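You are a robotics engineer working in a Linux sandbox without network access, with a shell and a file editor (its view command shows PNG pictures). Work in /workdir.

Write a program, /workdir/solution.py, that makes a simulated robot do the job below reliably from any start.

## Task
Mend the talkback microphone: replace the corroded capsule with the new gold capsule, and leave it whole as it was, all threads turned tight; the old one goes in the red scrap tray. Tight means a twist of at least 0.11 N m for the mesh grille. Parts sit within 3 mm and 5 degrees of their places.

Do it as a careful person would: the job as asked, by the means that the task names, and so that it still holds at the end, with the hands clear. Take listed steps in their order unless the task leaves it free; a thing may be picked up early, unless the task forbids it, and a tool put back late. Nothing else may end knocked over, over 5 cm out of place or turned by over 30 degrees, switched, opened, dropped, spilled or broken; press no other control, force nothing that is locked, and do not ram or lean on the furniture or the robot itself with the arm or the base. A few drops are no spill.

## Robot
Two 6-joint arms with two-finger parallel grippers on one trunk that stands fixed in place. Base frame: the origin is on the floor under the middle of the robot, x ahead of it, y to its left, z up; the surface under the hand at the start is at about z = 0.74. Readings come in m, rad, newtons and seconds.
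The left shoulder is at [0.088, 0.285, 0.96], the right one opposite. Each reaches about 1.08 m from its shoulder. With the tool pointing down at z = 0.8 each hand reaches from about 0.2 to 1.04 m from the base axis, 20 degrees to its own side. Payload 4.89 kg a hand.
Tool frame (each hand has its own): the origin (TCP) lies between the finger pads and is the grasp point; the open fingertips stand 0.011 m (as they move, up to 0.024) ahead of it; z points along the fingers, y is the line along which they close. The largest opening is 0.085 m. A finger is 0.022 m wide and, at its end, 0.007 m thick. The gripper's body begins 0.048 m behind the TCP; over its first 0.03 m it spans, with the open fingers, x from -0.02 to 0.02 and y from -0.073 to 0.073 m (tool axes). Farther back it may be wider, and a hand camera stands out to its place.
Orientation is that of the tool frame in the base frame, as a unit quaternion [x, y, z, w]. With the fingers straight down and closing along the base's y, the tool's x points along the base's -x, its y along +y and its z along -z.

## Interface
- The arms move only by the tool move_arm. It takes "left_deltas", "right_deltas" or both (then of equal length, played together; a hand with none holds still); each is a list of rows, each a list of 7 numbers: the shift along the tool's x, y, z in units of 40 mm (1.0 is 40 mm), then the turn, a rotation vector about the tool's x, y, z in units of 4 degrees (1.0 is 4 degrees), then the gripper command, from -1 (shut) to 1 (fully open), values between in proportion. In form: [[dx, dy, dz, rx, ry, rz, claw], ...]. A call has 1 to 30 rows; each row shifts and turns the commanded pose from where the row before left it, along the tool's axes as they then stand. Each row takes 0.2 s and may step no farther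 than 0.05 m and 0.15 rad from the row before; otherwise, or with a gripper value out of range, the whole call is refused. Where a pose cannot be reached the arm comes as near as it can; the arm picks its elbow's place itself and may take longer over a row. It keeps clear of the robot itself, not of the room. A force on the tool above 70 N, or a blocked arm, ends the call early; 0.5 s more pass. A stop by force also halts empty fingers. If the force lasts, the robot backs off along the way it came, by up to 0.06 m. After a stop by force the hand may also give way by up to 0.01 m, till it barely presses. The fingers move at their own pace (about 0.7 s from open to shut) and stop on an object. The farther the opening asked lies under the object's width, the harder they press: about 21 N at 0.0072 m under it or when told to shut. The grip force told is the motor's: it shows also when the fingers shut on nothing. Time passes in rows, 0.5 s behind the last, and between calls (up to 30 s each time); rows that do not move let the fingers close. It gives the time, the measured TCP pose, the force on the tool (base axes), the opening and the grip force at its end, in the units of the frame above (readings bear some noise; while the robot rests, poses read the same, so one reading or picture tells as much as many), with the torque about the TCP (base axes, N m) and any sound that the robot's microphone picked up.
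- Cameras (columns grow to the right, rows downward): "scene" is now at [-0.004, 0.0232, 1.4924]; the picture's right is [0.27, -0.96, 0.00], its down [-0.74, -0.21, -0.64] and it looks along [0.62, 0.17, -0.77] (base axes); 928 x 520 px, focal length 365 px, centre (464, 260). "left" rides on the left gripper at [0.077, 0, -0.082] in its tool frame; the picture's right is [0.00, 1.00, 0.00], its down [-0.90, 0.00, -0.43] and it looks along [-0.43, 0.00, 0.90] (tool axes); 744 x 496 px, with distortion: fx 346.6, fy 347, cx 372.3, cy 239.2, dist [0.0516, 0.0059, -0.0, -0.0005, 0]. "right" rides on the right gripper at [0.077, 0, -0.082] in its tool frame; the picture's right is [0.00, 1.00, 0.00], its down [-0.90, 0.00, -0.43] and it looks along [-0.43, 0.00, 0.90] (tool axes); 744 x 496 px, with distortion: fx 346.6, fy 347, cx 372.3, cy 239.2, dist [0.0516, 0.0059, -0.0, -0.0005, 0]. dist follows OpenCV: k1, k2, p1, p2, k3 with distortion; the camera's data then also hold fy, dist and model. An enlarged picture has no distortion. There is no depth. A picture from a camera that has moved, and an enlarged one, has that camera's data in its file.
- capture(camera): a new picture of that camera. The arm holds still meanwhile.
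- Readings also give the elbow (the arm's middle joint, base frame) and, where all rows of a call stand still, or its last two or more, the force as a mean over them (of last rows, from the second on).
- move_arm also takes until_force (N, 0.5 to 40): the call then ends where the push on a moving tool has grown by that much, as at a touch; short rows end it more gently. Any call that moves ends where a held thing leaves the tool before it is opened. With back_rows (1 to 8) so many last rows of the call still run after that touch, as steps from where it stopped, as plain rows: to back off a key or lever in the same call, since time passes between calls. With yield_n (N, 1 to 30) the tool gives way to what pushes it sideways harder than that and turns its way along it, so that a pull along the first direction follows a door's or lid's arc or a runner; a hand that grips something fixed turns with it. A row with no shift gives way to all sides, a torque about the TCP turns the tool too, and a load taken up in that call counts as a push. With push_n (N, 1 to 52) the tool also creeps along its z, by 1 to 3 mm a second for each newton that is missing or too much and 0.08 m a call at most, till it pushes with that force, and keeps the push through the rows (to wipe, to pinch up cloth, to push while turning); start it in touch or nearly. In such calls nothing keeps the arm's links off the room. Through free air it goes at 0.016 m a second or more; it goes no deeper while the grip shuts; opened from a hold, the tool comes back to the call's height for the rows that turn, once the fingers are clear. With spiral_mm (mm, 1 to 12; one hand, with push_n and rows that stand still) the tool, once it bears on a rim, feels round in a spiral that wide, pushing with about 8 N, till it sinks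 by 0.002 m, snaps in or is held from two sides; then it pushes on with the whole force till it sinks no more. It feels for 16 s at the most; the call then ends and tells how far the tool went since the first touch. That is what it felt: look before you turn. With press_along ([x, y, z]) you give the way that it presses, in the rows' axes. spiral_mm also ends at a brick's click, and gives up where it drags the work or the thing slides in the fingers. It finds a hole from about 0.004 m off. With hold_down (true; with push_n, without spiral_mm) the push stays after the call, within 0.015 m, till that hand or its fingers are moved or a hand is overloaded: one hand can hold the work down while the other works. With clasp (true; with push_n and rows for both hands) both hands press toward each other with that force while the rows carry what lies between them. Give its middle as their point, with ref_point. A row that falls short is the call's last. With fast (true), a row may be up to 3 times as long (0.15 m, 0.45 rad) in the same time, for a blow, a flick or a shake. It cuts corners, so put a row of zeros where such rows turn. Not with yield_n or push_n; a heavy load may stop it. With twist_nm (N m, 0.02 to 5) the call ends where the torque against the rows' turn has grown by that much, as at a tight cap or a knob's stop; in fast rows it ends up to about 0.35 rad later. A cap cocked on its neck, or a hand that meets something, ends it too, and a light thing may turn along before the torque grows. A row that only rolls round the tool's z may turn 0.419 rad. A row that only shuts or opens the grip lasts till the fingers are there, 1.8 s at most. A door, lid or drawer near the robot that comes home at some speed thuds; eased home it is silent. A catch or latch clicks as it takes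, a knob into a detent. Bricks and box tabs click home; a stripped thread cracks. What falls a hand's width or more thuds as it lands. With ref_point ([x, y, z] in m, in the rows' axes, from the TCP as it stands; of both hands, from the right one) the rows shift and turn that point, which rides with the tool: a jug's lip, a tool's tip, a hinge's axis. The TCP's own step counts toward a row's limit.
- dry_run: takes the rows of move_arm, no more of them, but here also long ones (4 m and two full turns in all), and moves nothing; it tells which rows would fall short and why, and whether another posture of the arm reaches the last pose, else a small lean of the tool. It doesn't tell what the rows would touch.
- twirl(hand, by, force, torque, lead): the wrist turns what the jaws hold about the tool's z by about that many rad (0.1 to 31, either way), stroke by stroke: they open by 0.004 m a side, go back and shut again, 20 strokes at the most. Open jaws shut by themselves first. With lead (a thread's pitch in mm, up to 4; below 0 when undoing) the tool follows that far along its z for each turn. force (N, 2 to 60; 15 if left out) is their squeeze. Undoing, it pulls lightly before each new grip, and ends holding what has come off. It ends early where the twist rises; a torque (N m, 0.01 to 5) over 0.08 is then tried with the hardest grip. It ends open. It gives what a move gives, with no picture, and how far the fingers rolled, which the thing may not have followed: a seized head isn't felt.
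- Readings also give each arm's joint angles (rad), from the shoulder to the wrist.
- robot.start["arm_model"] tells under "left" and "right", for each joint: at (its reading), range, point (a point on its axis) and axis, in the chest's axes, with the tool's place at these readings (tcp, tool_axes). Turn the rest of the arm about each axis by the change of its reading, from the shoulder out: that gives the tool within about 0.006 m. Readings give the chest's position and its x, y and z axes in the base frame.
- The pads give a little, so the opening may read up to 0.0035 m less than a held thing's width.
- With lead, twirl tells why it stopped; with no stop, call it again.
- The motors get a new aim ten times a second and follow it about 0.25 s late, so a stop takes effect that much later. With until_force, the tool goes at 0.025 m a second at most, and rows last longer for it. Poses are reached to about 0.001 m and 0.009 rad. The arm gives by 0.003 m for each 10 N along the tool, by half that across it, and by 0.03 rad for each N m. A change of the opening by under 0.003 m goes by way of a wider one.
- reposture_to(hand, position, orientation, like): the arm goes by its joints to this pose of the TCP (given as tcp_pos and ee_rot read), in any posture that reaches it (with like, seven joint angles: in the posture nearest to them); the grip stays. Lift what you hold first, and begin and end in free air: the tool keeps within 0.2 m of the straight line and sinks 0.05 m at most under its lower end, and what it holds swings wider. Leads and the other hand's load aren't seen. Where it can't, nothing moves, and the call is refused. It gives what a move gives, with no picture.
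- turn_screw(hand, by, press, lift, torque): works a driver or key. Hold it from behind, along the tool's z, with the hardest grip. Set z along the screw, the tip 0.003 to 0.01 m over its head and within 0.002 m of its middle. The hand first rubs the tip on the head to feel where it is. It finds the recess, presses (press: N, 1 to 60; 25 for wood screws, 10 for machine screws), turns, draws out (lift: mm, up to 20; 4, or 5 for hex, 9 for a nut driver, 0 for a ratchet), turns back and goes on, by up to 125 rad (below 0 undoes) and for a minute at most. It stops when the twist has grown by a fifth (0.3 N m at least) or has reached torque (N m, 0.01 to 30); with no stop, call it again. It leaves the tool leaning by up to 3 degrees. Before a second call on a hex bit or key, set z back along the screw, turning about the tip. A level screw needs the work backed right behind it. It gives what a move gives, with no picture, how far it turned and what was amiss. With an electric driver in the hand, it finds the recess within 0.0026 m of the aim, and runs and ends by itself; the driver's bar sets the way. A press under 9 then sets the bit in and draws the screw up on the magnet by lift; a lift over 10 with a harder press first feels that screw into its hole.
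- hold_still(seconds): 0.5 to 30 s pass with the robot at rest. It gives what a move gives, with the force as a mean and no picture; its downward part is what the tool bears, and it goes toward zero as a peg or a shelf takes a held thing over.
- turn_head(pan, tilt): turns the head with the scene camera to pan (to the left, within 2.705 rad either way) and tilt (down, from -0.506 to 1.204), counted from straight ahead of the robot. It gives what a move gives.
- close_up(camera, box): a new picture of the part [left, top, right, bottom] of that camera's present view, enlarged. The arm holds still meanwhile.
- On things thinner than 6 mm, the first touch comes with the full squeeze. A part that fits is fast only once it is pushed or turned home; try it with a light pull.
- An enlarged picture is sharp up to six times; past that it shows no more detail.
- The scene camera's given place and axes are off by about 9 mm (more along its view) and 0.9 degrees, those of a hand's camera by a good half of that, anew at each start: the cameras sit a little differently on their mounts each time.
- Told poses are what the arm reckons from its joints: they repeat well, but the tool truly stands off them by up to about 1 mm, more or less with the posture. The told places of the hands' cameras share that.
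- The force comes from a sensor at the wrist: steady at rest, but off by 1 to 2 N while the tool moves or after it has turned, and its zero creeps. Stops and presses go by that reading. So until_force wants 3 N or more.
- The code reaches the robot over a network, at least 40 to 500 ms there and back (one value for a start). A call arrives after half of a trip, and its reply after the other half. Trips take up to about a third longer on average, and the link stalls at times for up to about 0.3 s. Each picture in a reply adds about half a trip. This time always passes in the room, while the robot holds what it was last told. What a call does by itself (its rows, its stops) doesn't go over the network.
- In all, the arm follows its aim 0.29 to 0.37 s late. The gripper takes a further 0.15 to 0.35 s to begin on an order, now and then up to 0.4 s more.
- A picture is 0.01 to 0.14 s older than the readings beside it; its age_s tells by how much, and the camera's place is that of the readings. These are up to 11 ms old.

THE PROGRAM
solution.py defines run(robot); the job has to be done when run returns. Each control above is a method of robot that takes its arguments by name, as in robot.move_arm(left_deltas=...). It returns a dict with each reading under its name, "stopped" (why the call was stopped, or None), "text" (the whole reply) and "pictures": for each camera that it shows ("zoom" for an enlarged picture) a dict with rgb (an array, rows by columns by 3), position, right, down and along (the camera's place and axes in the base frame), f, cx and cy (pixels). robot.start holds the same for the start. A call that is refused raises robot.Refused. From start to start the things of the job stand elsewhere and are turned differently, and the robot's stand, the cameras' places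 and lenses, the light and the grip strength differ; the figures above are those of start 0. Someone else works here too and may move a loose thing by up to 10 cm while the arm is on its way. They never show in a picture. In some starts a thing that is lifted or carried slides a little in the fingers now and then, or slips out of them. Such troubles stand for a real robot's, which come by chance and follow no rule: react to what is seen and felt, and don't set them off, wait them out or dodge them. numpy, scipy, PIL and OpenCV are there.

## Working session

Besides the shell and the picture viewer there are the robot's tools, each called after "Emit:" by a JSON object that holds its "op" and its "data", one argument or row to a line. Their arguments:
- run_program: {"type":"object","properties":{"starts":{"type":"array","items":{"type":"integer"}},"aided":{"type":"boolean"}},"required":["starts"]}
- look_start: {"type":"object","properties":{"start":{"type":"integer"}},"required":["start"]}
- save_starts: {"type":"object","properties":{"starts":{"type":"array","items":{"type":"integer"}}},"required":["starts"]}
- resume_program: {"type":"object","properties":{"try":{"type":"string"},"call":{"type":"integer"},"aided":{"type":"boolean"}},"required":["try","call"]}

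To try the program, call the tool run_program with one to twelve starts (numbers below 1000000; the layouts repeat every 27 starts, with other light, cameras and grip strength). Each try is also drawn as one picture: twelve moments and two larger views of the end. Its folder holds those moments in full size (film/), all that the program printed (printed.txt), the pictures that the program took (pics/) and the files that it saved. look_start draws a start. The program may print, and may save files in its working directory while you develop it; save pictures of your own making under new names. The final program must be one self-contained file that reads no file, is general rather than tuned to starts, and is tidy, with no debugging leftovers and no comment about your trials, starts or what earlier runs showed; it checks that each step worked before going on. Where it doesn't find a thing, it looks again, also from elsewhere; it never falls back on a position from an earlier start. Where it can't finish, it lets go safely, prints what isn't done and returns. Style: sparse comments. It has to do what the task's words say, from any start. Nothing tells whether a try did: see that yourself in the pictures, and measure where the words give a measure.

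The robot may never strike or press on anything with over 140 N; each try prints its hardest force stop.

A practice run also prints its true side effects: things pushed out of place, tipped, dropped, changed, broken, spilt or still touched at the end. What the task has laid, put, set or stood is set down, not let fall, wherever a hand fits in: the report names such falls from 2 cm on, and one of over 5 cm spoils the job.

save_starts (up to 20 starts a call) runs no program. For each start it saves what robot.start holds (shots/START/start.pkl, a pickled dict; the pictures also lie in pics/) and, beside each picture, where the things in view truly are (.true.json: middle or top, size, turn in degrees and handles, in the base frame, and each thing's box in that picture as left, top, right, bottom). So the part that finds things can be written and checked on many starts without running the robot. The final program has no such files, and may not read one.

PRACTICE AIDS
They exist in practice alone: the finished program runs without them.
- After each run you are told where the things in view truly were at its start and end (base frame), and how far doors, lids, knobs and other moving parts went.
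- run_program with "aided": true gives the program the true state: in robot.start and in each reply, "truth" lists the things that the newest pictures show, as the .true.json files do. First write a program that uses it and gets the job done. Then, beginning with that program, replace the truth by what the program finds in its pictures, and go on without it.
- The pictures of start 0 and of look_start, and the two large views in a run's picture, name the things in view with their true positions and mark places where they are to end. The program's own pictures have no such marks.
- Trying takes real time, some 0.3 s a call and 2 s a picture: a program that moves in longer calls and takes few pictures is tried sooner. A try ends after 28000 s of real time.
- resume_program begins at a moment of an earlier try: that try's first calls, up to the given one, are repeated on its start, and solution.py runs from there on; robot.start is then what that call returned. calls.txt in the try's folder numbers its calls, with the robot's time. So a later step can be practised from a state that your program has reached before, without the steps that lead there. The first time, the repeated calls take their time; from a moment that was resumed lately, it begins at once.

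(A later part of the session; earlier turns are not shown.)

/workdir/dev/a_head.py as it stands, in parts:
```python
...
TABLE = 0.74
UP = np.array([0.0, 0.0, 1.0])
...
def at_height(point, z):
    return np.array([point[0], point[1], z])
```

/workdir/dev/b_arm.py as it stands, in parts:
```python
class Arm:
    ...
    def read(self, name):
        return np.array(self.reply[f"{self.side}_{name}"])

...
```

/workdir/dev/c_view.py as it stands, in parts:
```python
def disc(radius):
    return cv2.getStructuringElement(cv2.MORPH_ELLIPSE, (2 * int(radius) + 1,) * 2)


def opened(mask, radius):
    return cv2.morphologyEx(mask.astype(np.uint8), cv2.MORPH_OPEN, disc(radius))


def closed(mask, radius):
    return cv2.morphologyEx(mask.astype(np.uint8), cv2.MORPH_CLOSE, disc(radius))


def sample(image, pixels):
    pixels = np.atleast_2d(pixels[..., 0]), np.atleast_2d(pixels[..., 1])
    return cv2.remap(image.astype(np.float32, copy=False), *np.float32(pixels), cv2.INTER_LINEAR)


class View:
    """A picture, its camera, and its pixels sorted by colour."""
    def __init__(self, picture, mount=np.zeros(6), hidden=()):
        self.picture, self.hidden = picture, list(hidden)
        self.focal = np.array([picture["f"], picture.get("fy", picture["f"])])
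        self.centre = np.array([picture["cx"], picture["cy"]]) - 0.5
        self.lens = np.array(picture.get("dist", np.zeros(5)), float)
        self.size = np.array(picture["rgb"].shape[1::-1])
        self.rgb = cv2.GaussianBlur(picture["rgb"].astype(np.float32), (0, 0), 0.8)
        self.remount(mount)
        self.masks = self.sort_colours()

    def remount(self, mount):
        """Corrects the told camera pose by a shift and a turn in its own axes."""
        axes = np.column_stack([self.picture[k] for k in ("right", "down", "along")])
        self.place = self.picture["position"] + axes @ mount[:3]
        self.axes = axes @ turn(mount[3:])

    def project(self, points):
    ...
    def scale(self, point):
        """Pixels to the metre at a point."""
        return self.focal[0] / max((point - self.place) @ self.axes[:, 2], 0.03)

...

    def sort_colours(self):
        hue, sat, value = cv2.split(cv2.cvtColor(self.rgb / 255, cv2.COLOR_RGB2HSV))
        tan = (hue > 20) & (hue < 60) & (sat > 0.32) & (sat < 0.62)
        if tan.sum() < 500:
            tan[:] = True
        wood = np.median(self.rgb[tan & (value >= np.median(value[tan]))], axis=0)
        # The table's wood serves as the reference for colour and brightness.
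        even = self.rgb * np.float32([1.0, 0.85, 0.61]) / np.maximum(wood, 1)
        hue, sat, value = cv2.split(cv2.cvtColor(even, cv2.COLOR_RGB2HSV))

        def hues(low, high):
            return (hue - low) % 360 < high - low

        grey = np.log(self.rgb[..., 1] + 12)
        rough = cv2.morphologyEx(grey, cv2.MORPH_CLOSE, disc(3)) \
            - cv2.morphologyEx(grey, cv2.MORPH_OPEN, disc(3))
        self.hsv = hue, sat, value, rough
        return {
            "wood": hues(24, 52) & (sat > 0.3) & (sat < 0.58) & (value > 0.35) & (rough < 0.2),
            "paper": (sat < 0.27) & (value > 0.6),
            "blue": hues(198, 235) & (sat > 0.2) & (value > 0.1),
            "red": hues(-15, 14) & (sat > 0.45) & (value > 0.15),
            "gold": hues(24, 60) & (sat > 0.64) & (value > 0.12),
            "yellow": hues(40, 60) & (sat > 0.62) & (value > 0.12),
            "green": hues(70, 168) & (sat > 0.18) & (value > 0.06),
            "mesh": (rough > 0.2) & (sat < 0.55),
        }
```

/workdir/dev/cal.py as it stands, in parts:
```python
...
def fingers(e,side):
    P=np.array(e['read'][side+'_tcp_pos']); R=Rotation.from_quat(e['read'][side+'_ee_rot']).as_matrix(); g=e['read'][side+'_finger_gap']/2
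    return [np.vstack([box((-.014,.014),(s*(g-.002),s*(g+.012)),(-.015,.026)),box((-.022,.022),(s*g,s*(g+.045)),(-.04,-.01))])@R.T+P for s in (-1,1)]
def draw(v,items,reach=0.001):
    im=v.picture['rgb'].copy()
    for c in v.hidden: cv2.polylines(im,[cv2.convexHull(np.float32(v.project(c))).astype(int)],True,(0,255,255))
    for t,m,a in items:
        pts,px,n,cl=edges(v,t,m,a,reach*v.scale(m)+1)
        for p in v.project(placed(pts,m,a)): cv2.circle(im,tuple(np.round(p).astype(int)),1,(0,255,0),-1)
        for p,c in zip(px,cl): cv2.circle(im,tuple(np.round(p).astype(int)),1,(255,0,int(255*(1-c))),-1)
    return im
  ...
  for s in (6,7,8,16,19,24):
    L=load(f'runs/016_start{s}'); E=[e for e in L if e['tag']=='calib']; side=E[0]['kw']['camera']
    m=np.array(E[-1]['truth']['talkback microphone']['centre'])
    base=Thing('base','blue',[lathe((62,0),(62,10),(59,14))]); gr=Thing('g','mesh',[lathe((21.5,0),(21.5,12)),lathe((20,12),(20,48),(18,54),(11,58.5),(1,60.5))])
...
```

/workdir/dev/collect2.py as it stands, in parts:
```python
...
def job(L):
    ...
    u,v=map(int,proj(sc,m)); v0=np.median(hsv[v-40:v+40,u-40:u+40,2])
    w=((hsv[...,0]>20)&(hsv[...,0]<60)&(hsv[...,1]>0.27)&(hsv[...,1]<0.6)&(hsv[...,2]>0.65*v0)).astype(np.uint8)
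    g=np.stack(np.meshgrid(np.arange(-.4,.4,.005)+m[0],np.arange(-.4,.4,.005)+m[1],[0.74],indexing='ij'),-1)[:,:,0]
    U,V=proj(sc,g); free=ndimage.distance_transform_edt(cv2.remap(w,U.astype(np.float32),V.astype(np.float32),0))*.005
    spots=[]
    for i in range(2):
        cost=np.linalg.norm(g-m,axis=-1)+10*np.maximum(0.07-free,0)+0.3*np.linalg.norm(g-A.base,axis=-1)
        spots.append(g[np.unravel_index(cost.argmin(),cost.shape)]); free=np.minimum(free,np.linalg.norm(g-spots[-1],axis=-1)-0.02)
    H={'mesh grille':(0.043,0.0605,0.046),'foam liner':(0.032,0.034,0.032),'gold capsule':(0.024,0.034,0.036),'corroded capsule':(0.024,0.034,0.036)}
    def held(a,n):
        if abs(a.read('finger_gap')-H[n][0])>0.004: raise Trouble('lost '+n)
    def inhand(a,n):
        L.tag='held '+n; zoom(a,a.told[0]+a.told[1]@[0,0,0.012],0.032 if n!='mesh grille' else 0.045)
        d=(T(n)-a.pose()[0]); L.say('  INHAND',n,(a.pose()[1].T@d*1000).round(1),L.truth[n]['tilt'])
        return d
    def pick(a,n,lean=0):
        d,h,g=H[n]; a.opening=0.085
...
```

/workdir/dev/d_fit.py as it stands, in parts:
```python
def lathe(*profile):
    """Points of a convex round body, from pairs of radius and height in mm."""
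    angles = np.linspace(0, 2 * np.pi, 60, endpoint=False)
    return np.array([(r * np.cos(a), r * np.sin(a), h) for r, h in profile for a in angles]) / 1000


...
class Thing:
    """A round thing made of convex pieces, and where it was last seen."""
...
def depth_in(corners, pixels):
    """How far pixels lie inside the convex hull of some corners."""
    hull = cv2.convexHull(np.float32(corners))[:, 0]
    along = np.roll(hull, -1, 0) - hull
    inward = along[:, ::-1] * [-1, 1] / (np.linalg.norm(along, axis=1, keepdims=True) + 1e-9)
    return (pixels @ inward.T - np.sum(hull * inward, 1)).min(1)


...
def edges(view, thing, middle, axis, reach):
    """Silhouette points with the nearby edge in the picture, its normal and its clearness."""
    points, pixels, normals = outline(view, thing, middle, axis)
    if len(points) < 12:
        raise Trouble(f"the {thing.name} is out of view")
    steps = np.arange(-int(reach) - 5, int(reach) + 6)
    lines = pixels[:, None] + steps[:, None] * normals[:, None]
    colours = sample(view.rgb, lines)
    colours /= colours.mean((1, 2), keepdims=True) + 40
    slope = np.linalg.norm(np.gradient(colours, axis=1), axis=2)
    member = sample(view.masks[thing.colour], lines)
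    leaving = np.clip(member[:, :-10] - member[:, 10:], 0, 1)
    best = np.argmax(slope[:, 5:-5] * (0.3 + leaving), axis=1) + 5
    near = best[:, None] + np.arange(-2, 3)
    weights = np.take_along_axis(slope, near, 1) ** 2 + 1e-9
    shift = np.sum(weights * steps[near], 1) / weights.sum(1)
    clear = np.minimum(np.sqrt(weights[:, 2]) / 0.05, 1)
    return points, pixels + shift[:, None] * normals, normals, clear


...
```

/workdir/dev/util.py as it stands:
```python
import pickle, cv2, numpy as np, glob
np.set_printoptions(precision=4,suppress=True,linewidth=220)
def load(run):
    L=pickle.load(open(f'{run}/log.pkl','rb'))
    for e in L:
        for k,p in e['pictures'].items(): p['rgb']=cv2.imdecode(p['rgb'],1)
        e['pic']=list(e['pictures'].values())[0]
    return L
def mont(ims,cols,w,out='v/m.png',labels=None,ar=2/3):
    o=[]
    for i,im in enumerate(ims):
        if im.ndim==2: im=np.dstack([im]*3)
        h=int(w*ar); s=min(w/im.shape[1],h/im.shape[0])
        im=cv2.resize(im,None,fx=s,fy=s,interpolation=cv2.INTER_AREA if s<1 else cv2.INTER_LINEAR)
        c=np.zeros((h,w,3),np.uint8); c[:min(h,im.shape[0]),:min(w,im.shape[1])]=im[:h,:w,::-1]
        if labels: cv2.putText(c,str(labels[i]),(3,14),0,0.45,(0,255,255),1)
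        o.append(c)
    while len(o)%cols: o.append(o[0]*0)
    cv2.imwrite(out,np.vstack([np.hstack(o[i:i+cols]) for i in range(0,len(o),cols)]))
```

View /workdir/v/m.png

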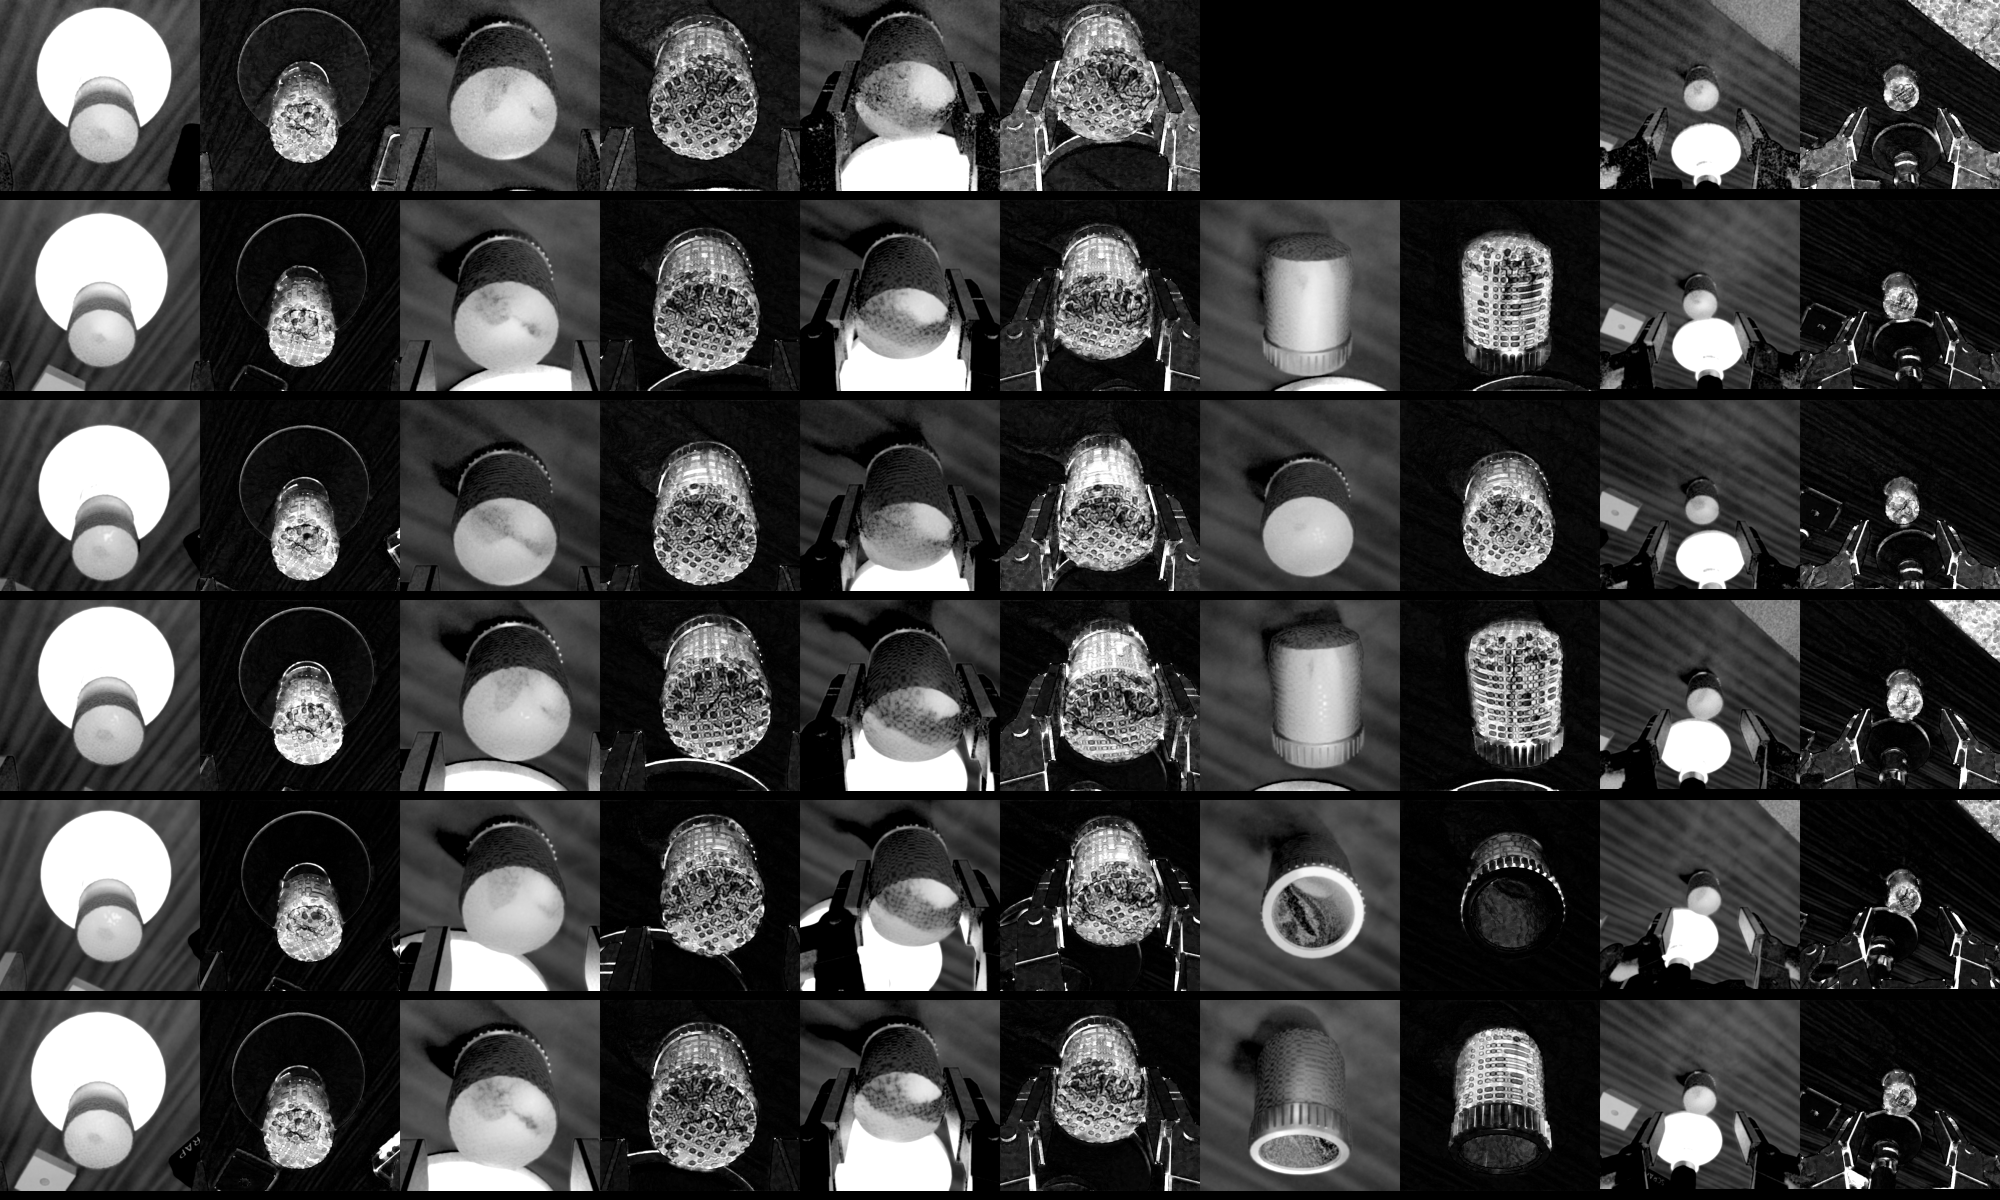

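```bash
cd /workdir; python3 - <<'E'
s=open('dev/c_view.py').read()
i=s.index('    def sort_colours')
s=s[:i]+'''    def sort_colours(self):
        rgb = cv2.GaussianBlur(self.picture["rgb"].astype(np.float32), (0, 0), 0.9)
        hue, sat, value = cv2.split(cv2.cvtColor(rgb / 255, cv2.COLOR_RGB2HSV))
        tan = (hue > 20) & (hue < 60) & (sat > 0.32) & (sat < 0.62)
        if tan.sum() < 500:
            tan[:] = True
        # The table's wood serves as the reference for colour and brightness.
        wood = np.median(rgb[tan & (value >= np.median(value[tan]))], axis=0)
        rgb *= np.float32([1.0, 0.85, 0.61]) / np.maximum(wood, 1)
        hue, sat, value = cv2.split(cv2.cvtColor(rgb, cv2.COLOR_RGB2HSV))
        self.tint = (rgb + 0.03) / (rgb + 0.03).sum(2, keepdims=True)
        self.light = np.log(rgb[..., 1] + 0.1)
        rough = cv2.morphologyEx(self.light, cv2.MORPH_CLOSE, disc(4)) \\
            - cv2.morphologyEx(self.light, cv2.MORPH_OPEN, disc(4))

        def hues(low, high):
            return (hue - low) % 360 < high - low

        blue = hues(198, 235) & (sat > 0.2) & (value > 0.1)
        steel = (sat < 0.27) & ~blue
        self.masks = {
            "wood": hues(24, 52) & (sat > 0.3) & (sat < 0.58) & (value > 0.35) & (rough < 0.25),
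            "paper": steel & (value > 0.6),
            "steel": steel,
            "blue": blue,
            "red": hues(-15, 14) & (sat > 0.45) & (value > 0.15),
            "gold": hues(24, 60) & (sat > 0.64) & (value > 0.12),
            "green": hues(70, 168) & (sat > 0.18) & (value > 0.06),
            "mesh": opened(closed(((rough > 0.17) | steel) & (sat < 0.6) & ~blue, 3), 4) > 0,
        }
'''
s=s.replace('''        self.rgb = cv2.GaussianBlur(picture["rgb"].astype(np.float32), (0, 0), 0.8)
''','').replace('self.masks = self.sort_colours()','self.sort_colours()')
open('dev/c_view.py','w').write(s)
s=open('dev/d_fit.py').read()
s=s.replace('''    colours = sample(view.rgb, lines)
    colours /= colours.mean((1, 2), keepdims=True) + 40
''','''    colours = sample(view.tint, lines)
''').replace('/ 0.05, 1)','/ 0.006, 1)')
open('dev/d_fit.py','w').write(s)
E
cat > /tmp/geo.py <<'E'
import sys; sys.path.insert(0,'dev')
from cal import *
P0=dict(b0=62,b1=10, g0=19.3,g1=53.5, f0=16,f1=31,f2=13, c0=12,c1=9,c2=33)
def things(p):
    p=dict(zip(P0,p))
    def mk(c,pieces,z):
        t=Thing('x',c,pieces); return t,z
    return dict(base=mk('blue',[lathe((p['b0'],p['b1']),(59,13))],.74), gr=mk('steel',[lathe((p['g0'],p['g1']),(11,58.5),(1,60.5))],.798),
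      grille=mk('steel',[lathe((p['g0'],p['g1']),(11,58.5),(1,60.5))],.74), liner=mk('gold',[lathe((p['f0'],0),(p['f0'],p['f1']),(p['f2'],34))],.74),
      capsule=mk('gold',[lathe((11,8),(p['c0'],p['c1']),(p['c0'],p['c2']),(11,34))],.74))
runs=[]
for s in (6,7,8,16,19,24):
    L=load(f'runs/016_start{s}'); E=[e for e in L if e['tag'] in('calib','bare')]; side=E[0]['kw']['camera']
    m=np.array(E[3]['truth']['talkback microphone']['centre']);m2=np.array(E[-1]['truth']['talkback microphone']['centre'])
    obs=[]
    for i,e in enumerate(E):
        if i in (4,7): continue
        mm=m if i<6 else m2
        v=View(e['pic'],hidden=fingers(e,side)); w=View(e['pic'],hidden=fingers(e,side)+[lathe((25,20),(25,122 if i<6 else 70))+at_height(mm,TABLE)])
        g=[0,0,0,0,1,1,2,2][i]
        obs+=[(w,'base',g,mm)]+[(v,'gr',g,mm)]*(i<6)
    for g,n in enumerate(('mesh grille','foam liner','gold capsule')):
        for e in L:
            if e['tag']=='up '+n and e['truth'][n]['tilt']<3: obs.append((View(e['pic'],hidden=fingers(e,side)),n.split()[1],3+g,np.array(e['truth'][n]['centre'])))
    runs.append(obs)
NP=len(P0); NR=6+18
def pose(T,o,x):
    t,z=T[o[1]]; d=x[6:9]*[1,1,0]*(o[2]<3)+(x[6+3*o[2]:9+3*o[2]] if o[2] else 0)
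    return t,at_height(o[3],z+t.height/2)+d*1e-3
def mnt(x): return np.r_[x[:3]*1e-3,np.radians(x[3:6])]
X=np.r_[list(P0.values()),np.zeros(NR*len(runs))]
for reach in (.012,.005,.003,.002,.0012,.001):
    T=things(X[:NP]); F=[]
    for r,obs in enumerate(runs):
        x=X[NP+r*NR:][:NR]; f=[]
        for o in obs:
            o[0].remount(mnt(x)); t,m=pose(T,o,x); f.append(edges(o[0],t,m,UP,reach*o[0].scale(m)+1))
        F.append(f)
    def rr(T,r,x,raw=False):
        out=[]
        for o,f in zip(runs[r],F[r]):
            o[0].remount(mnt(x)); t,m=pose(T,o,x)
            out.append(np.max([depth_in(o[0].project(p+m),f[1]) for p in t.pieces],0)/o[0].scale(m)*1000)
        return out if raw else np.concatenate(out)
    for it in range(5):
        T=things(X[:NP]); Ts=[things(X[:NP]+0.05*np.eye(NP)[i]) for i in range(NP)]
        pr=np.r_[[1]*NP,np.tile(np.r_[[4]*3,[.4]*3,3,3,1,[.3]*3,[1,1,.2]*4],len(runs))]
        H=np.diag(1/pr**2); G=(X-np.r_[list(P0.values()),np.zeros(NR*len(runs))])/pr**2
        for r in range(len(runs)):
            x=X[NP+r*NR:][:NR]; e=rr(T,r,x); J=np.array([(rr(t,r,x)-e)/.05 for t in Ts]+[(rr(T,r,x+.02*np.eye(NR)[i])-e)/.02 for i in range(NR)]).T
            w=np.concatenate([f[3] for f in F[r]])**2/(1+(e/(250*reach))**2)/0.7**2; idx=np.r_[:NP,NP+r*NR:NP+(r+1)*NR]
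            H[np.ix_(idx,idx)]+=J.T@(J*w[:,None]); G[idx]+=J.T@(w*e)
        X-=np.linalg.solve(H,G)
    print(reach,dict(zip(P0,X[:NP].round(2).tolist())))
print(np.sqrt(np.diag(np.linalg.inv(H)))[:NP+NR].round(2))
T=things(X[:NP]); ims=[]
for r,obs in enumerate(runs):
    x=X[NP+r*NR:][:NR]; print(x.round(2)); print('    ',np.round([np.median(abs(d)) for d in rr(T,r,x,True)],2))
    if r in (1,3):
      for i in (-1,-3,-6): t,m=pose(T,obs[i],x); ims.append(draw(obs[i][0],[(t,m,UP)]))
pickle.dump({s:mnt(X[NP+r*NR:][:NR]) for r,s in enumerate((6,7,8,16,19,24))},open('dev/mounts.pkl','wb'))
mont(ims,3,660)
E
time python3 /tmp/geo.py
```

```text
0.012 {'b0': 60.66, 'b1': 12.31, 'g0': 19.33, 'g1': 54.19, 'f0': 15.69, 'f1': 30.58, 'f2': 13.48, 'c0': 11.58, 'c1': 8.42, 'c2': 32.83}
0.005 {'b0': 61.66, 'b1': 12.77, 'g0': 19.53, 'g1': 55.83, 'f0': 15.93, 'f1': 31.78, 'f2': 13.0, 'c0': 11.85, 'c1': 8.9, 'c2': 33.76}
0.003 {'b0': 61.68, 'b1': 12.83, 'g0': 19.5, 'g1': 55.84, 'f0': 15.93, 'f1': 31.84, 'f2': 13.0, 'c0': 11.87, 'c1': 8.97, 'c2': 33.79}
0.002 {'b0': 61.67, 'b1': 12.82, 'g0': 19.47, 'g1': 55.82, 'f0': 15.92, 'f1': 31.85, 'f2': 13.0, 'c0': 11.88, 'c1': 9.03, 'c2': 33.77}
0.0012 {'b0': 61.62, 'b1': 12.74, 'g0': 19.41, 'g1': 55.74, 'f0': 15.91, 'f1': 31.83, 'f2': 13.0, 'c0': 11.88, 'c1': 9.07, 'c2': 33.7}
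0.001 {'b0': 61.61, 'b1': 12.71, 'g0': 19.4, 'g1': 55.7, 'f0': 15.9, 'f1': 31.81, 'f2': 13.0, 'c0': 11.89, 'c1': 9.07, 'c2': 33.67}
[0.08 0.18 0.04 0.13 0.04 0.2  1.   0.04 0.27 0.22 0.29 0.16 0.32 0.05 0.1  0.22 0.04 0.04 1.   0.12 0.11 0.23 0.16 0.12 0.17 0.11 0.1  0.16 0.1  0.09 0.17 1.   1.   0.2 ]
[-1.2   3.9   0.93  0.01 -0.39 -0.3  -0.17 -0.33  0.    0.37 -0.07  0.01  1.14  0.39  0.02  0.83 -0.38 -0.03  0.21  0.05  0.13  0.    0.    0.  ]
     [0.09 0.2  0.08 0.12 0.06 0.16 0.12 0.12 0.06 0.74 0.04 0.11 0.11 0.1  0.11]
[-0.92 -0.43 -2.95  0.16 -0.02 -0.23  0.19  0.86  0.    0.09  0.11  0.07 -0.07 -0.1  -0.04  0.51  0.71 -0.07  0.67  0.45  0.07  0.04  0.6   0.05]
     [0.13 0.21 0.08 0.13 0.35 0.21 0.05 0.11 0.05 0.86 0.06 0.16 0.09 0.12 0.11 0.09 0.17]
[-2.55 -7.33 -4.48  0.56 -0.11 -0.28 -0.12  0.26  0.   -0.02 -0.12  0.01  0.47  0.44  0.03  0.08  0.47 -0.12 -0.08  0.19  0.08 -0.17  0.57 -0.02]
     [0.05 0.17 0.09 0.08 0.07 0.13 0.07 0.11 0.05 0.61 0.06 0.12 0.1  0.09 0.05 0.05 0.09]
[-4.3   2.45  3.1  -0.18 -0.33 -0.2   0.11  0.18  0.    0.32 -0.22  0.15  0.06  0.04  0.02  0.52 -0.38 -0.08  0.26  0.04  0.08  0.17 -0.35  0.14]
     [0.05 0.21 0.1  0.26 0.08 0.14 0.27 0.15 0.05 0.39 0.05 0.16 0.11 0.07 0.06 0.12 0.24]
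[-6.42  1.84 -5.88 -0.63  0.21  0.23  0.17 -0.99  0.    0.23 -0.13  0.    0.41 -0.02  0.02  0.17 -0.66  0.01 -0.21 -1.37  0.22 -0.32 -1.41 -0.12]
     [0.13 0.3  0.07 0.08 0.09 0.22 0.06 0.13 0.05 0.48 0.05 0.12 0.15 0.14 0.17 0.13 0.16]
[-0.71  1.32  1.66  0.37  0.47  0.05 -0.94 -0.18  0.    0.27 -0.07 -0.02  0.08 -0.04 -0.02 -0.47  0.29 -0.06 -0.46 -0.13  0.09 -0.01 -0.2  -0.01]
     [0.05 0.22 0.14 0.1  0.05 0.13 0.05 0.13 0.05 0.63 0.04 0.22 0.15 0.18 0.12 0.06 0.1 ]
real	0m25.321s
user	0m34.638s
sys	0m1.311s
```

View /workdir/v/m.png

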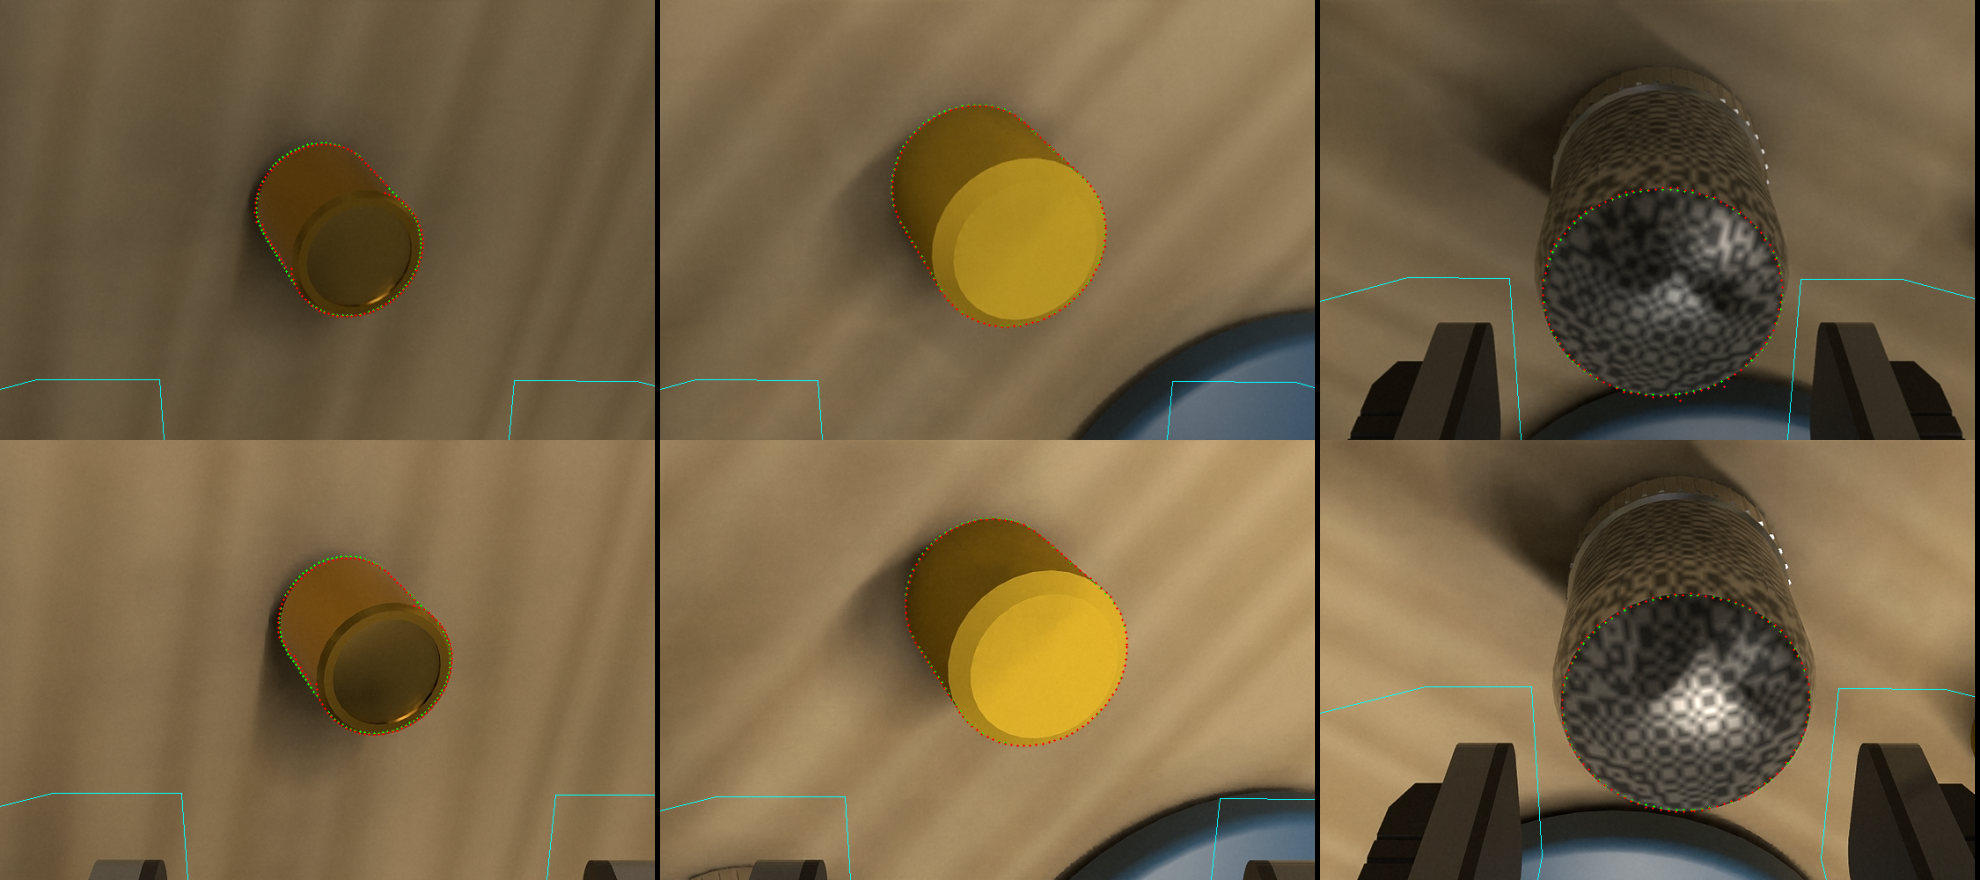

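```bash
cd /workdir; for r in 006_start0 007_start0 008_start0 009_start0; do echo == $r; head -c 3500 runs/$r/printed.txt | cut -c1-230; done
```

```text
== 006_start0
 159.9 left [0.6454, 0.3346, 0.9006] yaw 0.1 F [-0.2, -0.3, 0.3] T [0.05, -0.03, -0.01] gap 0.0316 19.3 []
 161.6 left [0.6439, 0.335, 0.7849] yaw -0.3 F [0.0, -0.2, 0.0] T [0.02, 0.0, 0.0] gap 0.0316 19.0 []
 163.7 left [0.6437, 0.3352, 0.7764] yaw -0.3 F [-0.8, 0.5, 0.3] T [-0.06, -0.11, 0.01] gap 0.0316 19.8 ["stopped in row 7 (left hand): the force on the tool changed by as much as was asked; the commanded pose now lies on the row'
grip 165.2 left [0.6437, 0.3351, 0.7764] yaw -0.3 F [-0.57, -0.2, -0.22] T [0.02, -0.07, 0.0] gap 0.0547 0.2 []
 167.2 left [0.6436, 0.3351, 0.8997] yaw 0.1 F [-0.7, 1.0, -1.4] T [-0.15, -0.09, -0.02] gap 0.0547 0.0 []
 169.1 left [0.6437, 0.215, 0.9] yaw 0.1 F [-0.5, 1.1, -0.7] T [-0.15, -0.06, -0.01] gap 0.0547 0.0 []
    T talkback microphone [0.644, 0.215, 0.774] [0.124, 0.124, 0.068] -141.0 0 [0.74, 0.808]
    T foam liner [0.643, 0.336, 0.757] [0.032, 0.032, 0.034] -142.0 0 [0.74, 0.774]
    T gold capsule [0.502, 0.062, 0.757] [0.024, 0.024, 0.034] 114.0 0 [0.74, 0.774]
    T mesh grille [0.724, 0.355, 0.77] [0.043, 0.043, 0.06] -142.0 0 [0.74, 0.8]
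    T corroded capsule [0.644, 0.215, 0.817] [0.024, 0.024, 0.034] -141.0 0 [0.8, 0.834]
 171.5 left [0.6446, 0.2153, 0.8363] yaw -0.0 F [-0.2, -0.1, -0.1] T [0.02, -0.03, 0.0] gap 0.0448 0.1 []
grip 173.9 left [0.6444, 0.2151, 0.8365] yaw -0.0 F [-0.31, -1.41, -0.44] T [-0.12, -0.08, 0.0] gap 0.0239 20.0 ['heard: pop']
 176.1 left [0.6445, 0.215, 0.8364] yaw -0.0 F [-0.61, -0.34, -0.99] T [-0.15, -0.11, -0.01] gap 0.0237 20.7 []
 178.0 left [0.644, 0.2147, 0.84] yaw -0.0 F [2.06, -0.13, -1.56] T [-0.03, -0.11, -0.02] gap 0.0237 19.9 []
 179.8 left [0.6441, 0.215, 0.8401] yaw -0.0 F [1.81, -2.22, -0.99] T [-0.03, -0.09, -0.01] gap 0.0237 20.5 []
 181.5 left [0.6442, 0.2153, 0.8419] yaw -0.0 F [1.74, -2.59, -2.73] T [-0.08, -0.09, -0.01] gap 0.0237 20.6 []
 183.2 left [0.6433, 0.215, 0.8437] yaw -0.0 F [-0.42, 0.39, -1.44] T [-0.05, -0.09, -0.02] gap 0.0237 20.6 []
 185.0 left [0.6442, 0.2152, 0.8449] yaw -0.0 F [-0.85, 0.43, -0.43] T [-0.07, -0.15, -0.01] gap 0.0237 20.1 []
    T corroded capsule [0.643, 0.216, 0.825] [0.024, 0.024, 0.034] -141.0 0 [0.808, 0.842]
== 007_start0
 187.2 left [0.6441, 0.2152, 0.876] yaw -0.0 F [-0.3, -0.2, -1.2] T [0.03, -0.04, -0.02] gap 0.0237 20.5 []
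    T talkback microphone [0.644, 0.215, 0.774] [0.124, 0.124, 0.068] -141.0 0 [0.74, 0.808]
    T foam liner [0.643, 0.336, 0.757] [0.032, 0.032, 0.034] -142.0 0 [0.74, 0.774]
    T gold capsule [0.502, 0.062, 0.757] [0.024, 0.024, 0.034] 114.0 0 [0.74, 0.774]
    T mesh grille [0.724, 0.355, 0.77] [0.043, 0.043, 0.06] -142.0 0 [0.74, 0.8]
    T corroded capsule [0.643, 0.216, 0.856] [0.024, 0.024, 0.034] -141.0 0 [0.839, 0.873]
 190.9 right [0.5004, -0.1998, 1.0293] yaw 0.3 F [0.4, 0.4, -0.1] T [-0.06, 0.07, 0.01] gap 0.0853 0.1 []
 193.1 left [0.7129, 0.0691, 0.8742] yaw -0.0 F [-0.3, 1.0, -1.0] T [-0.14, -0.02, -0.01] gap 0.0237 21.1 []
 194.6 left [0.7132, 0.0699, 0.7898] yaw -0.0 F [-0.4, 0.4, -0.5] T [-0.05, -0.06, 0.0] gap 0.0237 20.1 []
 196.8 left [0.7133, 0.0689, 0.7805] yaw -0.0 F [1.1, -0.3, -0.1] T [-0.01, 0.11, 0.0] gap 0.0237 20.0 ["stopped in row 7 (left hand): the force on the tool changed by as much as was asked; the commanded pose now lies on the row's
grip 198.5 left [0.7133, 0.0689, 0.7804] yaw -0.0 F [0.3, -0.13, -0.49] T [0.01, -0.04, 0.0] gap 0.0396 0.1 []
 200.2 left [0.7125, 0.0685, 0.8998] yaw -0.0 F [0.5, 0.4, -0.8] T [-0.05, 0.07, -0.03] gap 0.0396 0.1 []
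    T corroded capsule [0.713, 0.069, 0.761] [0.024, 0.024, 0.034] -141.0 0 [0.744, 0.778]
 202.8 left [0.6448, 0.2151, 0.8806] yaw 0.0 F [0.2, -0.4, 0.1] T [0.08, 0.02, -0.01] gap 0.0848 0.0 []
 205.7 left [0.5016, 0.062, 0.8603] yaw 0.0 F [0.1, -0.2, -0.2] T [0.01, 0.02, 0.0] gap 0.0601 0.0 []
 207.6 left [0.501, 0.0619, 0.7763] yaw 0.0 F [1.1, -0.3, -0.6] T [0.05, 0.15, -0.01] gap 0.0601 0.1 []
grip 209.6 left [0.501, 0.0619, 0.7759] yaw 0.0 F [0.23, -0.17, -0.64] T [0.01, 0.04, 0.0] gap 0.0239 20.4 []
 211.4 left [0.502, 0.0623, 0.8699] yaw 0.0 F [0.6, -0.1, -0.7] T [0.01, 0.08, -0.02] gap 0.0239 20.7 []
    T gold capsule [0.503, 0.063, 0.851] [0.024, 0.024, 0.034] 114.0 0 [0.834, 0.868]
 214.1 left [0.644, 0.215, 0.871] yaw -0.0 F [-0.2, -0.5, -0.7] T [0.06, -0.04, -0.01] gap 0.0239 20.1 []
 217.1 right [0.5739, 0.0454, 0.9302] yaw 67.7 F [1.7, 0.6, -2.7] T [0.11, 0.04, -0.03] gap 0.0853 0.0 []
 218.2 left [0.6453, 0.2146, 0.848] yaw -0.0 F [0.0, -0.5, -0.7] T [0.08, -0.01, 0.0] gap 0.0239 20.2 []
    T gold capsule [0.646, 0.215, 0.829] [0.024, 0.024, 0.034] 114.0 1 [0.812, 0.846]
 223.8 left [0.6427, 0.2145, 0.8362] yaw -0.0 F [-1.42, 0.92, 6.67] T [0.08, 0.0, -0.01] gap 0.0239 20.6 ['the left tool went since the first touch: [-0.0023, 0.0001, -0.0078]', 'heard: snap', 'stopped in row 5 (left hand): it san
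    T gold capsule [0.644, 0.215, 0.817] [0.024, 0.024, 0.034] 114.0 0 [0.8, 0.834]
still 225.4 left [0.6427, 0.2145, 0.8362] yaw -0.0 F [0.18, -0.62, -0.28] T [0.09, 0.03, 0.0] gap 0.0239 20.6 []
== 008_start0
grip 227.2 left [0.6428, 0.2147, 0.8361] yaw -0.0 F [0.04, -0.77, -0.39] T [0.11, 0.03, -0.01] gap 0.0547 0.0 []
 228.7 left [0.6443, 0.2151, 0.8994] yaw -0.0 F [0.3, 0.8, -1.2] T [-0.11, 0.06, -0.01] gap 0.0547 0.0 []
    T talkback microphone [0.644, 0.215, 0.774] [0.124, 0.124, 0.068] -141.0 0 [0.74, 0.808]
    T foam liner [0.643, 0.336, 0.757] [0.032, 0.032, 0.034] -142.0 0 [0.74, 0.774]
    T gold capsule [0.644, 0.215, 0.817] [0.024, 0.024, 0.034] 114.0 0 [0.8, 0.834]
    T mesh grille [0.724, 0.355, 0.77] [0.043, 0.043, 0.06] -142.0 0 [0.74, 0.8]
    T corroded capsule [0.713, 0.069, 0.761] [0.024, 0.024, 0.034] -141.0 0 [0.744, 0.778]
 231.1 left [0.643, 0.3356, 0.9] yaw -0.0 F [-0.5, 0.0, -1.0] T [0.0, -0.08, -0.02] gap 0.0547 0.0 []
 233.1 left [0.6424, 0.3367, 0.7757] yaw -0.0 F [-0.3, -0.3, -0.2] T [0.05, -0.06, -0.01] gap 0.0547 0.2 []
grip 235.5 left [0.6428, 0.3368, 0.7757] yaw -0.0 F [-0.37, -0.02, -0.98] T [0.02, -0.12, 0.0] gap 0.0316 20.7 []
 237.3 left [0.6425, 0.3358, 0.8904] yaw -0.0 F [0.0, -0.8, -1.8] T [0.12, 0.01, -0.02] gap 0.0316 20.2 []
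 239.2 left [0.6439, 0.2155, 0.8894] yaw 0.0 F [0.3, 0.8, -1.0] T [-0.12, 0.06, -0.01] gap 0.0316 20.7 []
 240.4 left [0.646, 0.2152, 0.8744] yaw -0.0 F [0.2, -0.2, -0.1] T [0.05, 0.04, 0.0] gap 0.0316 20.6 []
    T foam liner [0.646, 0.215, 0.856] [0.032, 0.032, 0.034] -143.0 0 [0.838, 0.873]
 246.7 left [0.6444, 0.2151, 0.8444] yaw 0.0 F [-0.53, -0.04, 2.3] T [0.01, -0.04, 0.0] gap 0.0316 20.6 ['the left tool went since the first touch: [-0.0024, 0.0002, -0.0255]', 'stopped in row 5 (left hand): it sank and bears agai
    T foam liner [0.644, 0.215, 0.826] [0.032, 0.032, 0.034] -144.0 2 [0.808, 0.843]
grip 248.9 left [0.6443, 0.2151, 0.8444] yaw 0.0 F [-0.16, -0.23, -0.48] T [0.05, 0.0, -0.01] gap 0.0657 0.0 []
 250.2 left [0.6445, 0.2149, 0.8992] yaw -0.0 F [0.6, 0.3, -0.6] T [-0.04, 0.08, -0.03] gap 0.0657 0.1 []
    T foam liner [0.644, 0.215, 0.825] [0.032, 0.032, 0.034] -144.0 0 [0.808, 0.842]
 252.8 left [0.7229, 0.3555, 0.9002] yaw -0.0 F [0.0, 0.0, -0.5] T [0.0, -0.01, -0.01] gap 0.0657 0.0 []
 254.5 left [0.7251, 0.3549, 0.7863] yaw -0.0 F [1.1, -0.2, -0.6] T [0.03, 0.15, 0.0] gap 0.0657 0.1 []
grip 256.3 left [0.7249, 0.3549, 0.786] yaw -0.0 F [0.65, -0.46, -1.24] T [0.07, 0.08, 0.0] gap 0.044 20.9 []
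 258.0 left [0.7245, 0.355, 0.9053] yaw 0.0 F [-0.3, -0.5, -1.6] T [0.07, -0.02, -0.02] gap 0.044 20.8 []
 260.3 left [0.6436, 0.2149, 0.9046] yaw -0.0 F [0.3, 0.5, -0.7] T [-0.07, 0.03, -0.01] gap 0.044 20.8 []
 261.5 left [0.6448, 0.2153, 0.892] yaw -0.0 F [-0.3, -0.6, -0.7] T [0.08, -0.06, -0.01] gap 0.044 20.8 []
    T mesh grille [0.644, 0.216, 0.876] [0.043, 0.043, 0.06] -142.0 0 [0.846, 0.906]
 271.5 left [0.6465, 0.2146, 0.8472] yaw 0.7 F [-0.44, -0.61, 2.78] T [0.01, 0.05, -0.02] gap 0.0435 21.2 ['the left tool went since the first touch: [0.0015, -0.0001, -0.0001]', 'stopped in row 5 (left hand): it sank and bears ag
    T foam liner [0.644, 0.216, 0.825] [0.032, 0.032, 0.034] -144.0 0 [0.808, 0.842]
    T mesh grille [0.644, 0.215, 0.831] [0.043, 0.043, 0.06] -146.0 0 [0.801, 0.862]
== 009_start0
grip 273.5 left [0.6456, 0.2144, 0.8468] yaw 0.7 F [1.2, 0.02, -0.79] T [-0.03, 0.03, -0.02] gap 0.0608 0.1 []
 274.6 left [0.6442, 0.2154, 0.8469] yaw 0.2 F [0.0, -0.8, -0.7] T [0.11, -0.01, -0.02] gap 0.0608 0.0 []
twirl 346.0 left [0.6435, 0.2148, 0.8459] yaw -159.5 F [-3.76, -0.4, -2.55] T [0.44, -0.77, 0.21] gap 0.0652 0.0 ['fingers rolled: 18.5', 'strokes: 7']
    T talkback microphone [0.644, 0.215, 0.774] [0.124, 0.124, 0.068] -141.0 0 [0.74, 0.808]
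    T foam liner [0.644, 0.216, 0.825] [0.032, 0.032, 0.034] -144.0 0 [0.808, 0.842]
    T gold capsule [0.644, 0.215, 0.817] [0.024, 0.024, 0.034] 114.0 0 [0.8, 0.834]
    T mesh grille [0.644, 0.215, 0.828] [0.043, 0.043, 0.06] -128.0 0 [0.798, 0.859]
    T corroded capsule [0.713, 0.069, 0.761] [0.024, 0.024, 0.034] -141.0 0 [0.744, 0.778]
still 348.1 left [0.6435, 0.2148, 0.8459] yaw -159.5 F [-3.75, -0.25, -2.36] T [0.4, -0.78, 0.19] gap 0.0652 0.1 []
grip 350.3 left [0.6436, 0.2148, 0.846] yaw -159.5 F [-3.95, -0.14, -2.4] T [0.32, -0.8, 0.19] gap 0.0433 20.3 []
 351.8 left [0.6436, 0.2148, 0.846] yaw -160.2 F [-3.91, -0.6, -1.74] T [0.39, -0.77, 0.32] gap 0.0433 21.1 []
 353.4 left [0.6436, 0.2148, 0.846] yaw -161.4 F [-3.76, -0.5, -1.55] T [0.42, -0.71, 0.34] gap 0.0433 21.2 []
 354.9 left [0.6436, 0.2148, 0.846] yaw -162.3 F [-4.24, -0.75, -1.66] T [0.41, -0.81, 0.34] gap 0.0433 20.6 []
 356.4 left [0.6436, 0.2148, 0.846] yaw -163.3 F [-4.03, -0.58, -1.9] T [0.44, -0.7, 0.36] gap 0.0433 21.0 []
 358.0 left [0.6436, 0.2148, 0.846] yaw -164.3 F [-4.4, -0.5, -1.94] T [0.38, -0.8, 0.37] gap 0.0433 20.2 []
 359.5 left [0.6436, 0.2148, 0.846] yaw -165.5 F [-4.05, -0.27, -2.45] T [0.41, -0.81, 0.36] gap 0.0433 20.5 []
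 361.0 left [0.6435, 0.2149, 0.846] yaw -166.2 F [-3.52, -0.68, -2.2] T [0.61, -0.64, 0.39] gap 0.0433 20.8 []
 362.6 left [0.6435, 0.2148, 0.846] yaw -167.4 F [-4.16, -0.29, -2.13] T [0.37, -0.78, 0.38] gap 0.0433 20.9 []
 364.2 left [0.6435, 0.2148, 0.846] yaw -168.0 F [-4.08, -0.65, -1.98] T [0.41, -0.78, 0.4] gap 0.0433 20.8 []
 365.7 left [0.6435, 0.2149, 0.846] yaw -169.4 F [-4.09, -0.45, -2.07] T [0.65, -0.81, 0.38] gap 0.0433 20.7 []
    T foam liner [0.644, 0.216, 0.825] [0.032, 0.032, 0.034] -145.0 0 [0.808, 0.842]
    T mesh grille [0.644, 0.215, 0.828] [0.043, 0.043, 0.06] -138.0 0 [0.798, 0.859]
grip 367.7 left [0.6435, 0.2149, 0.846] yaw -169.9 F [-4.08, -0.58, -2.47] T [0.39, -0.76, 0.21] gap 0.0603 0.0 []
```

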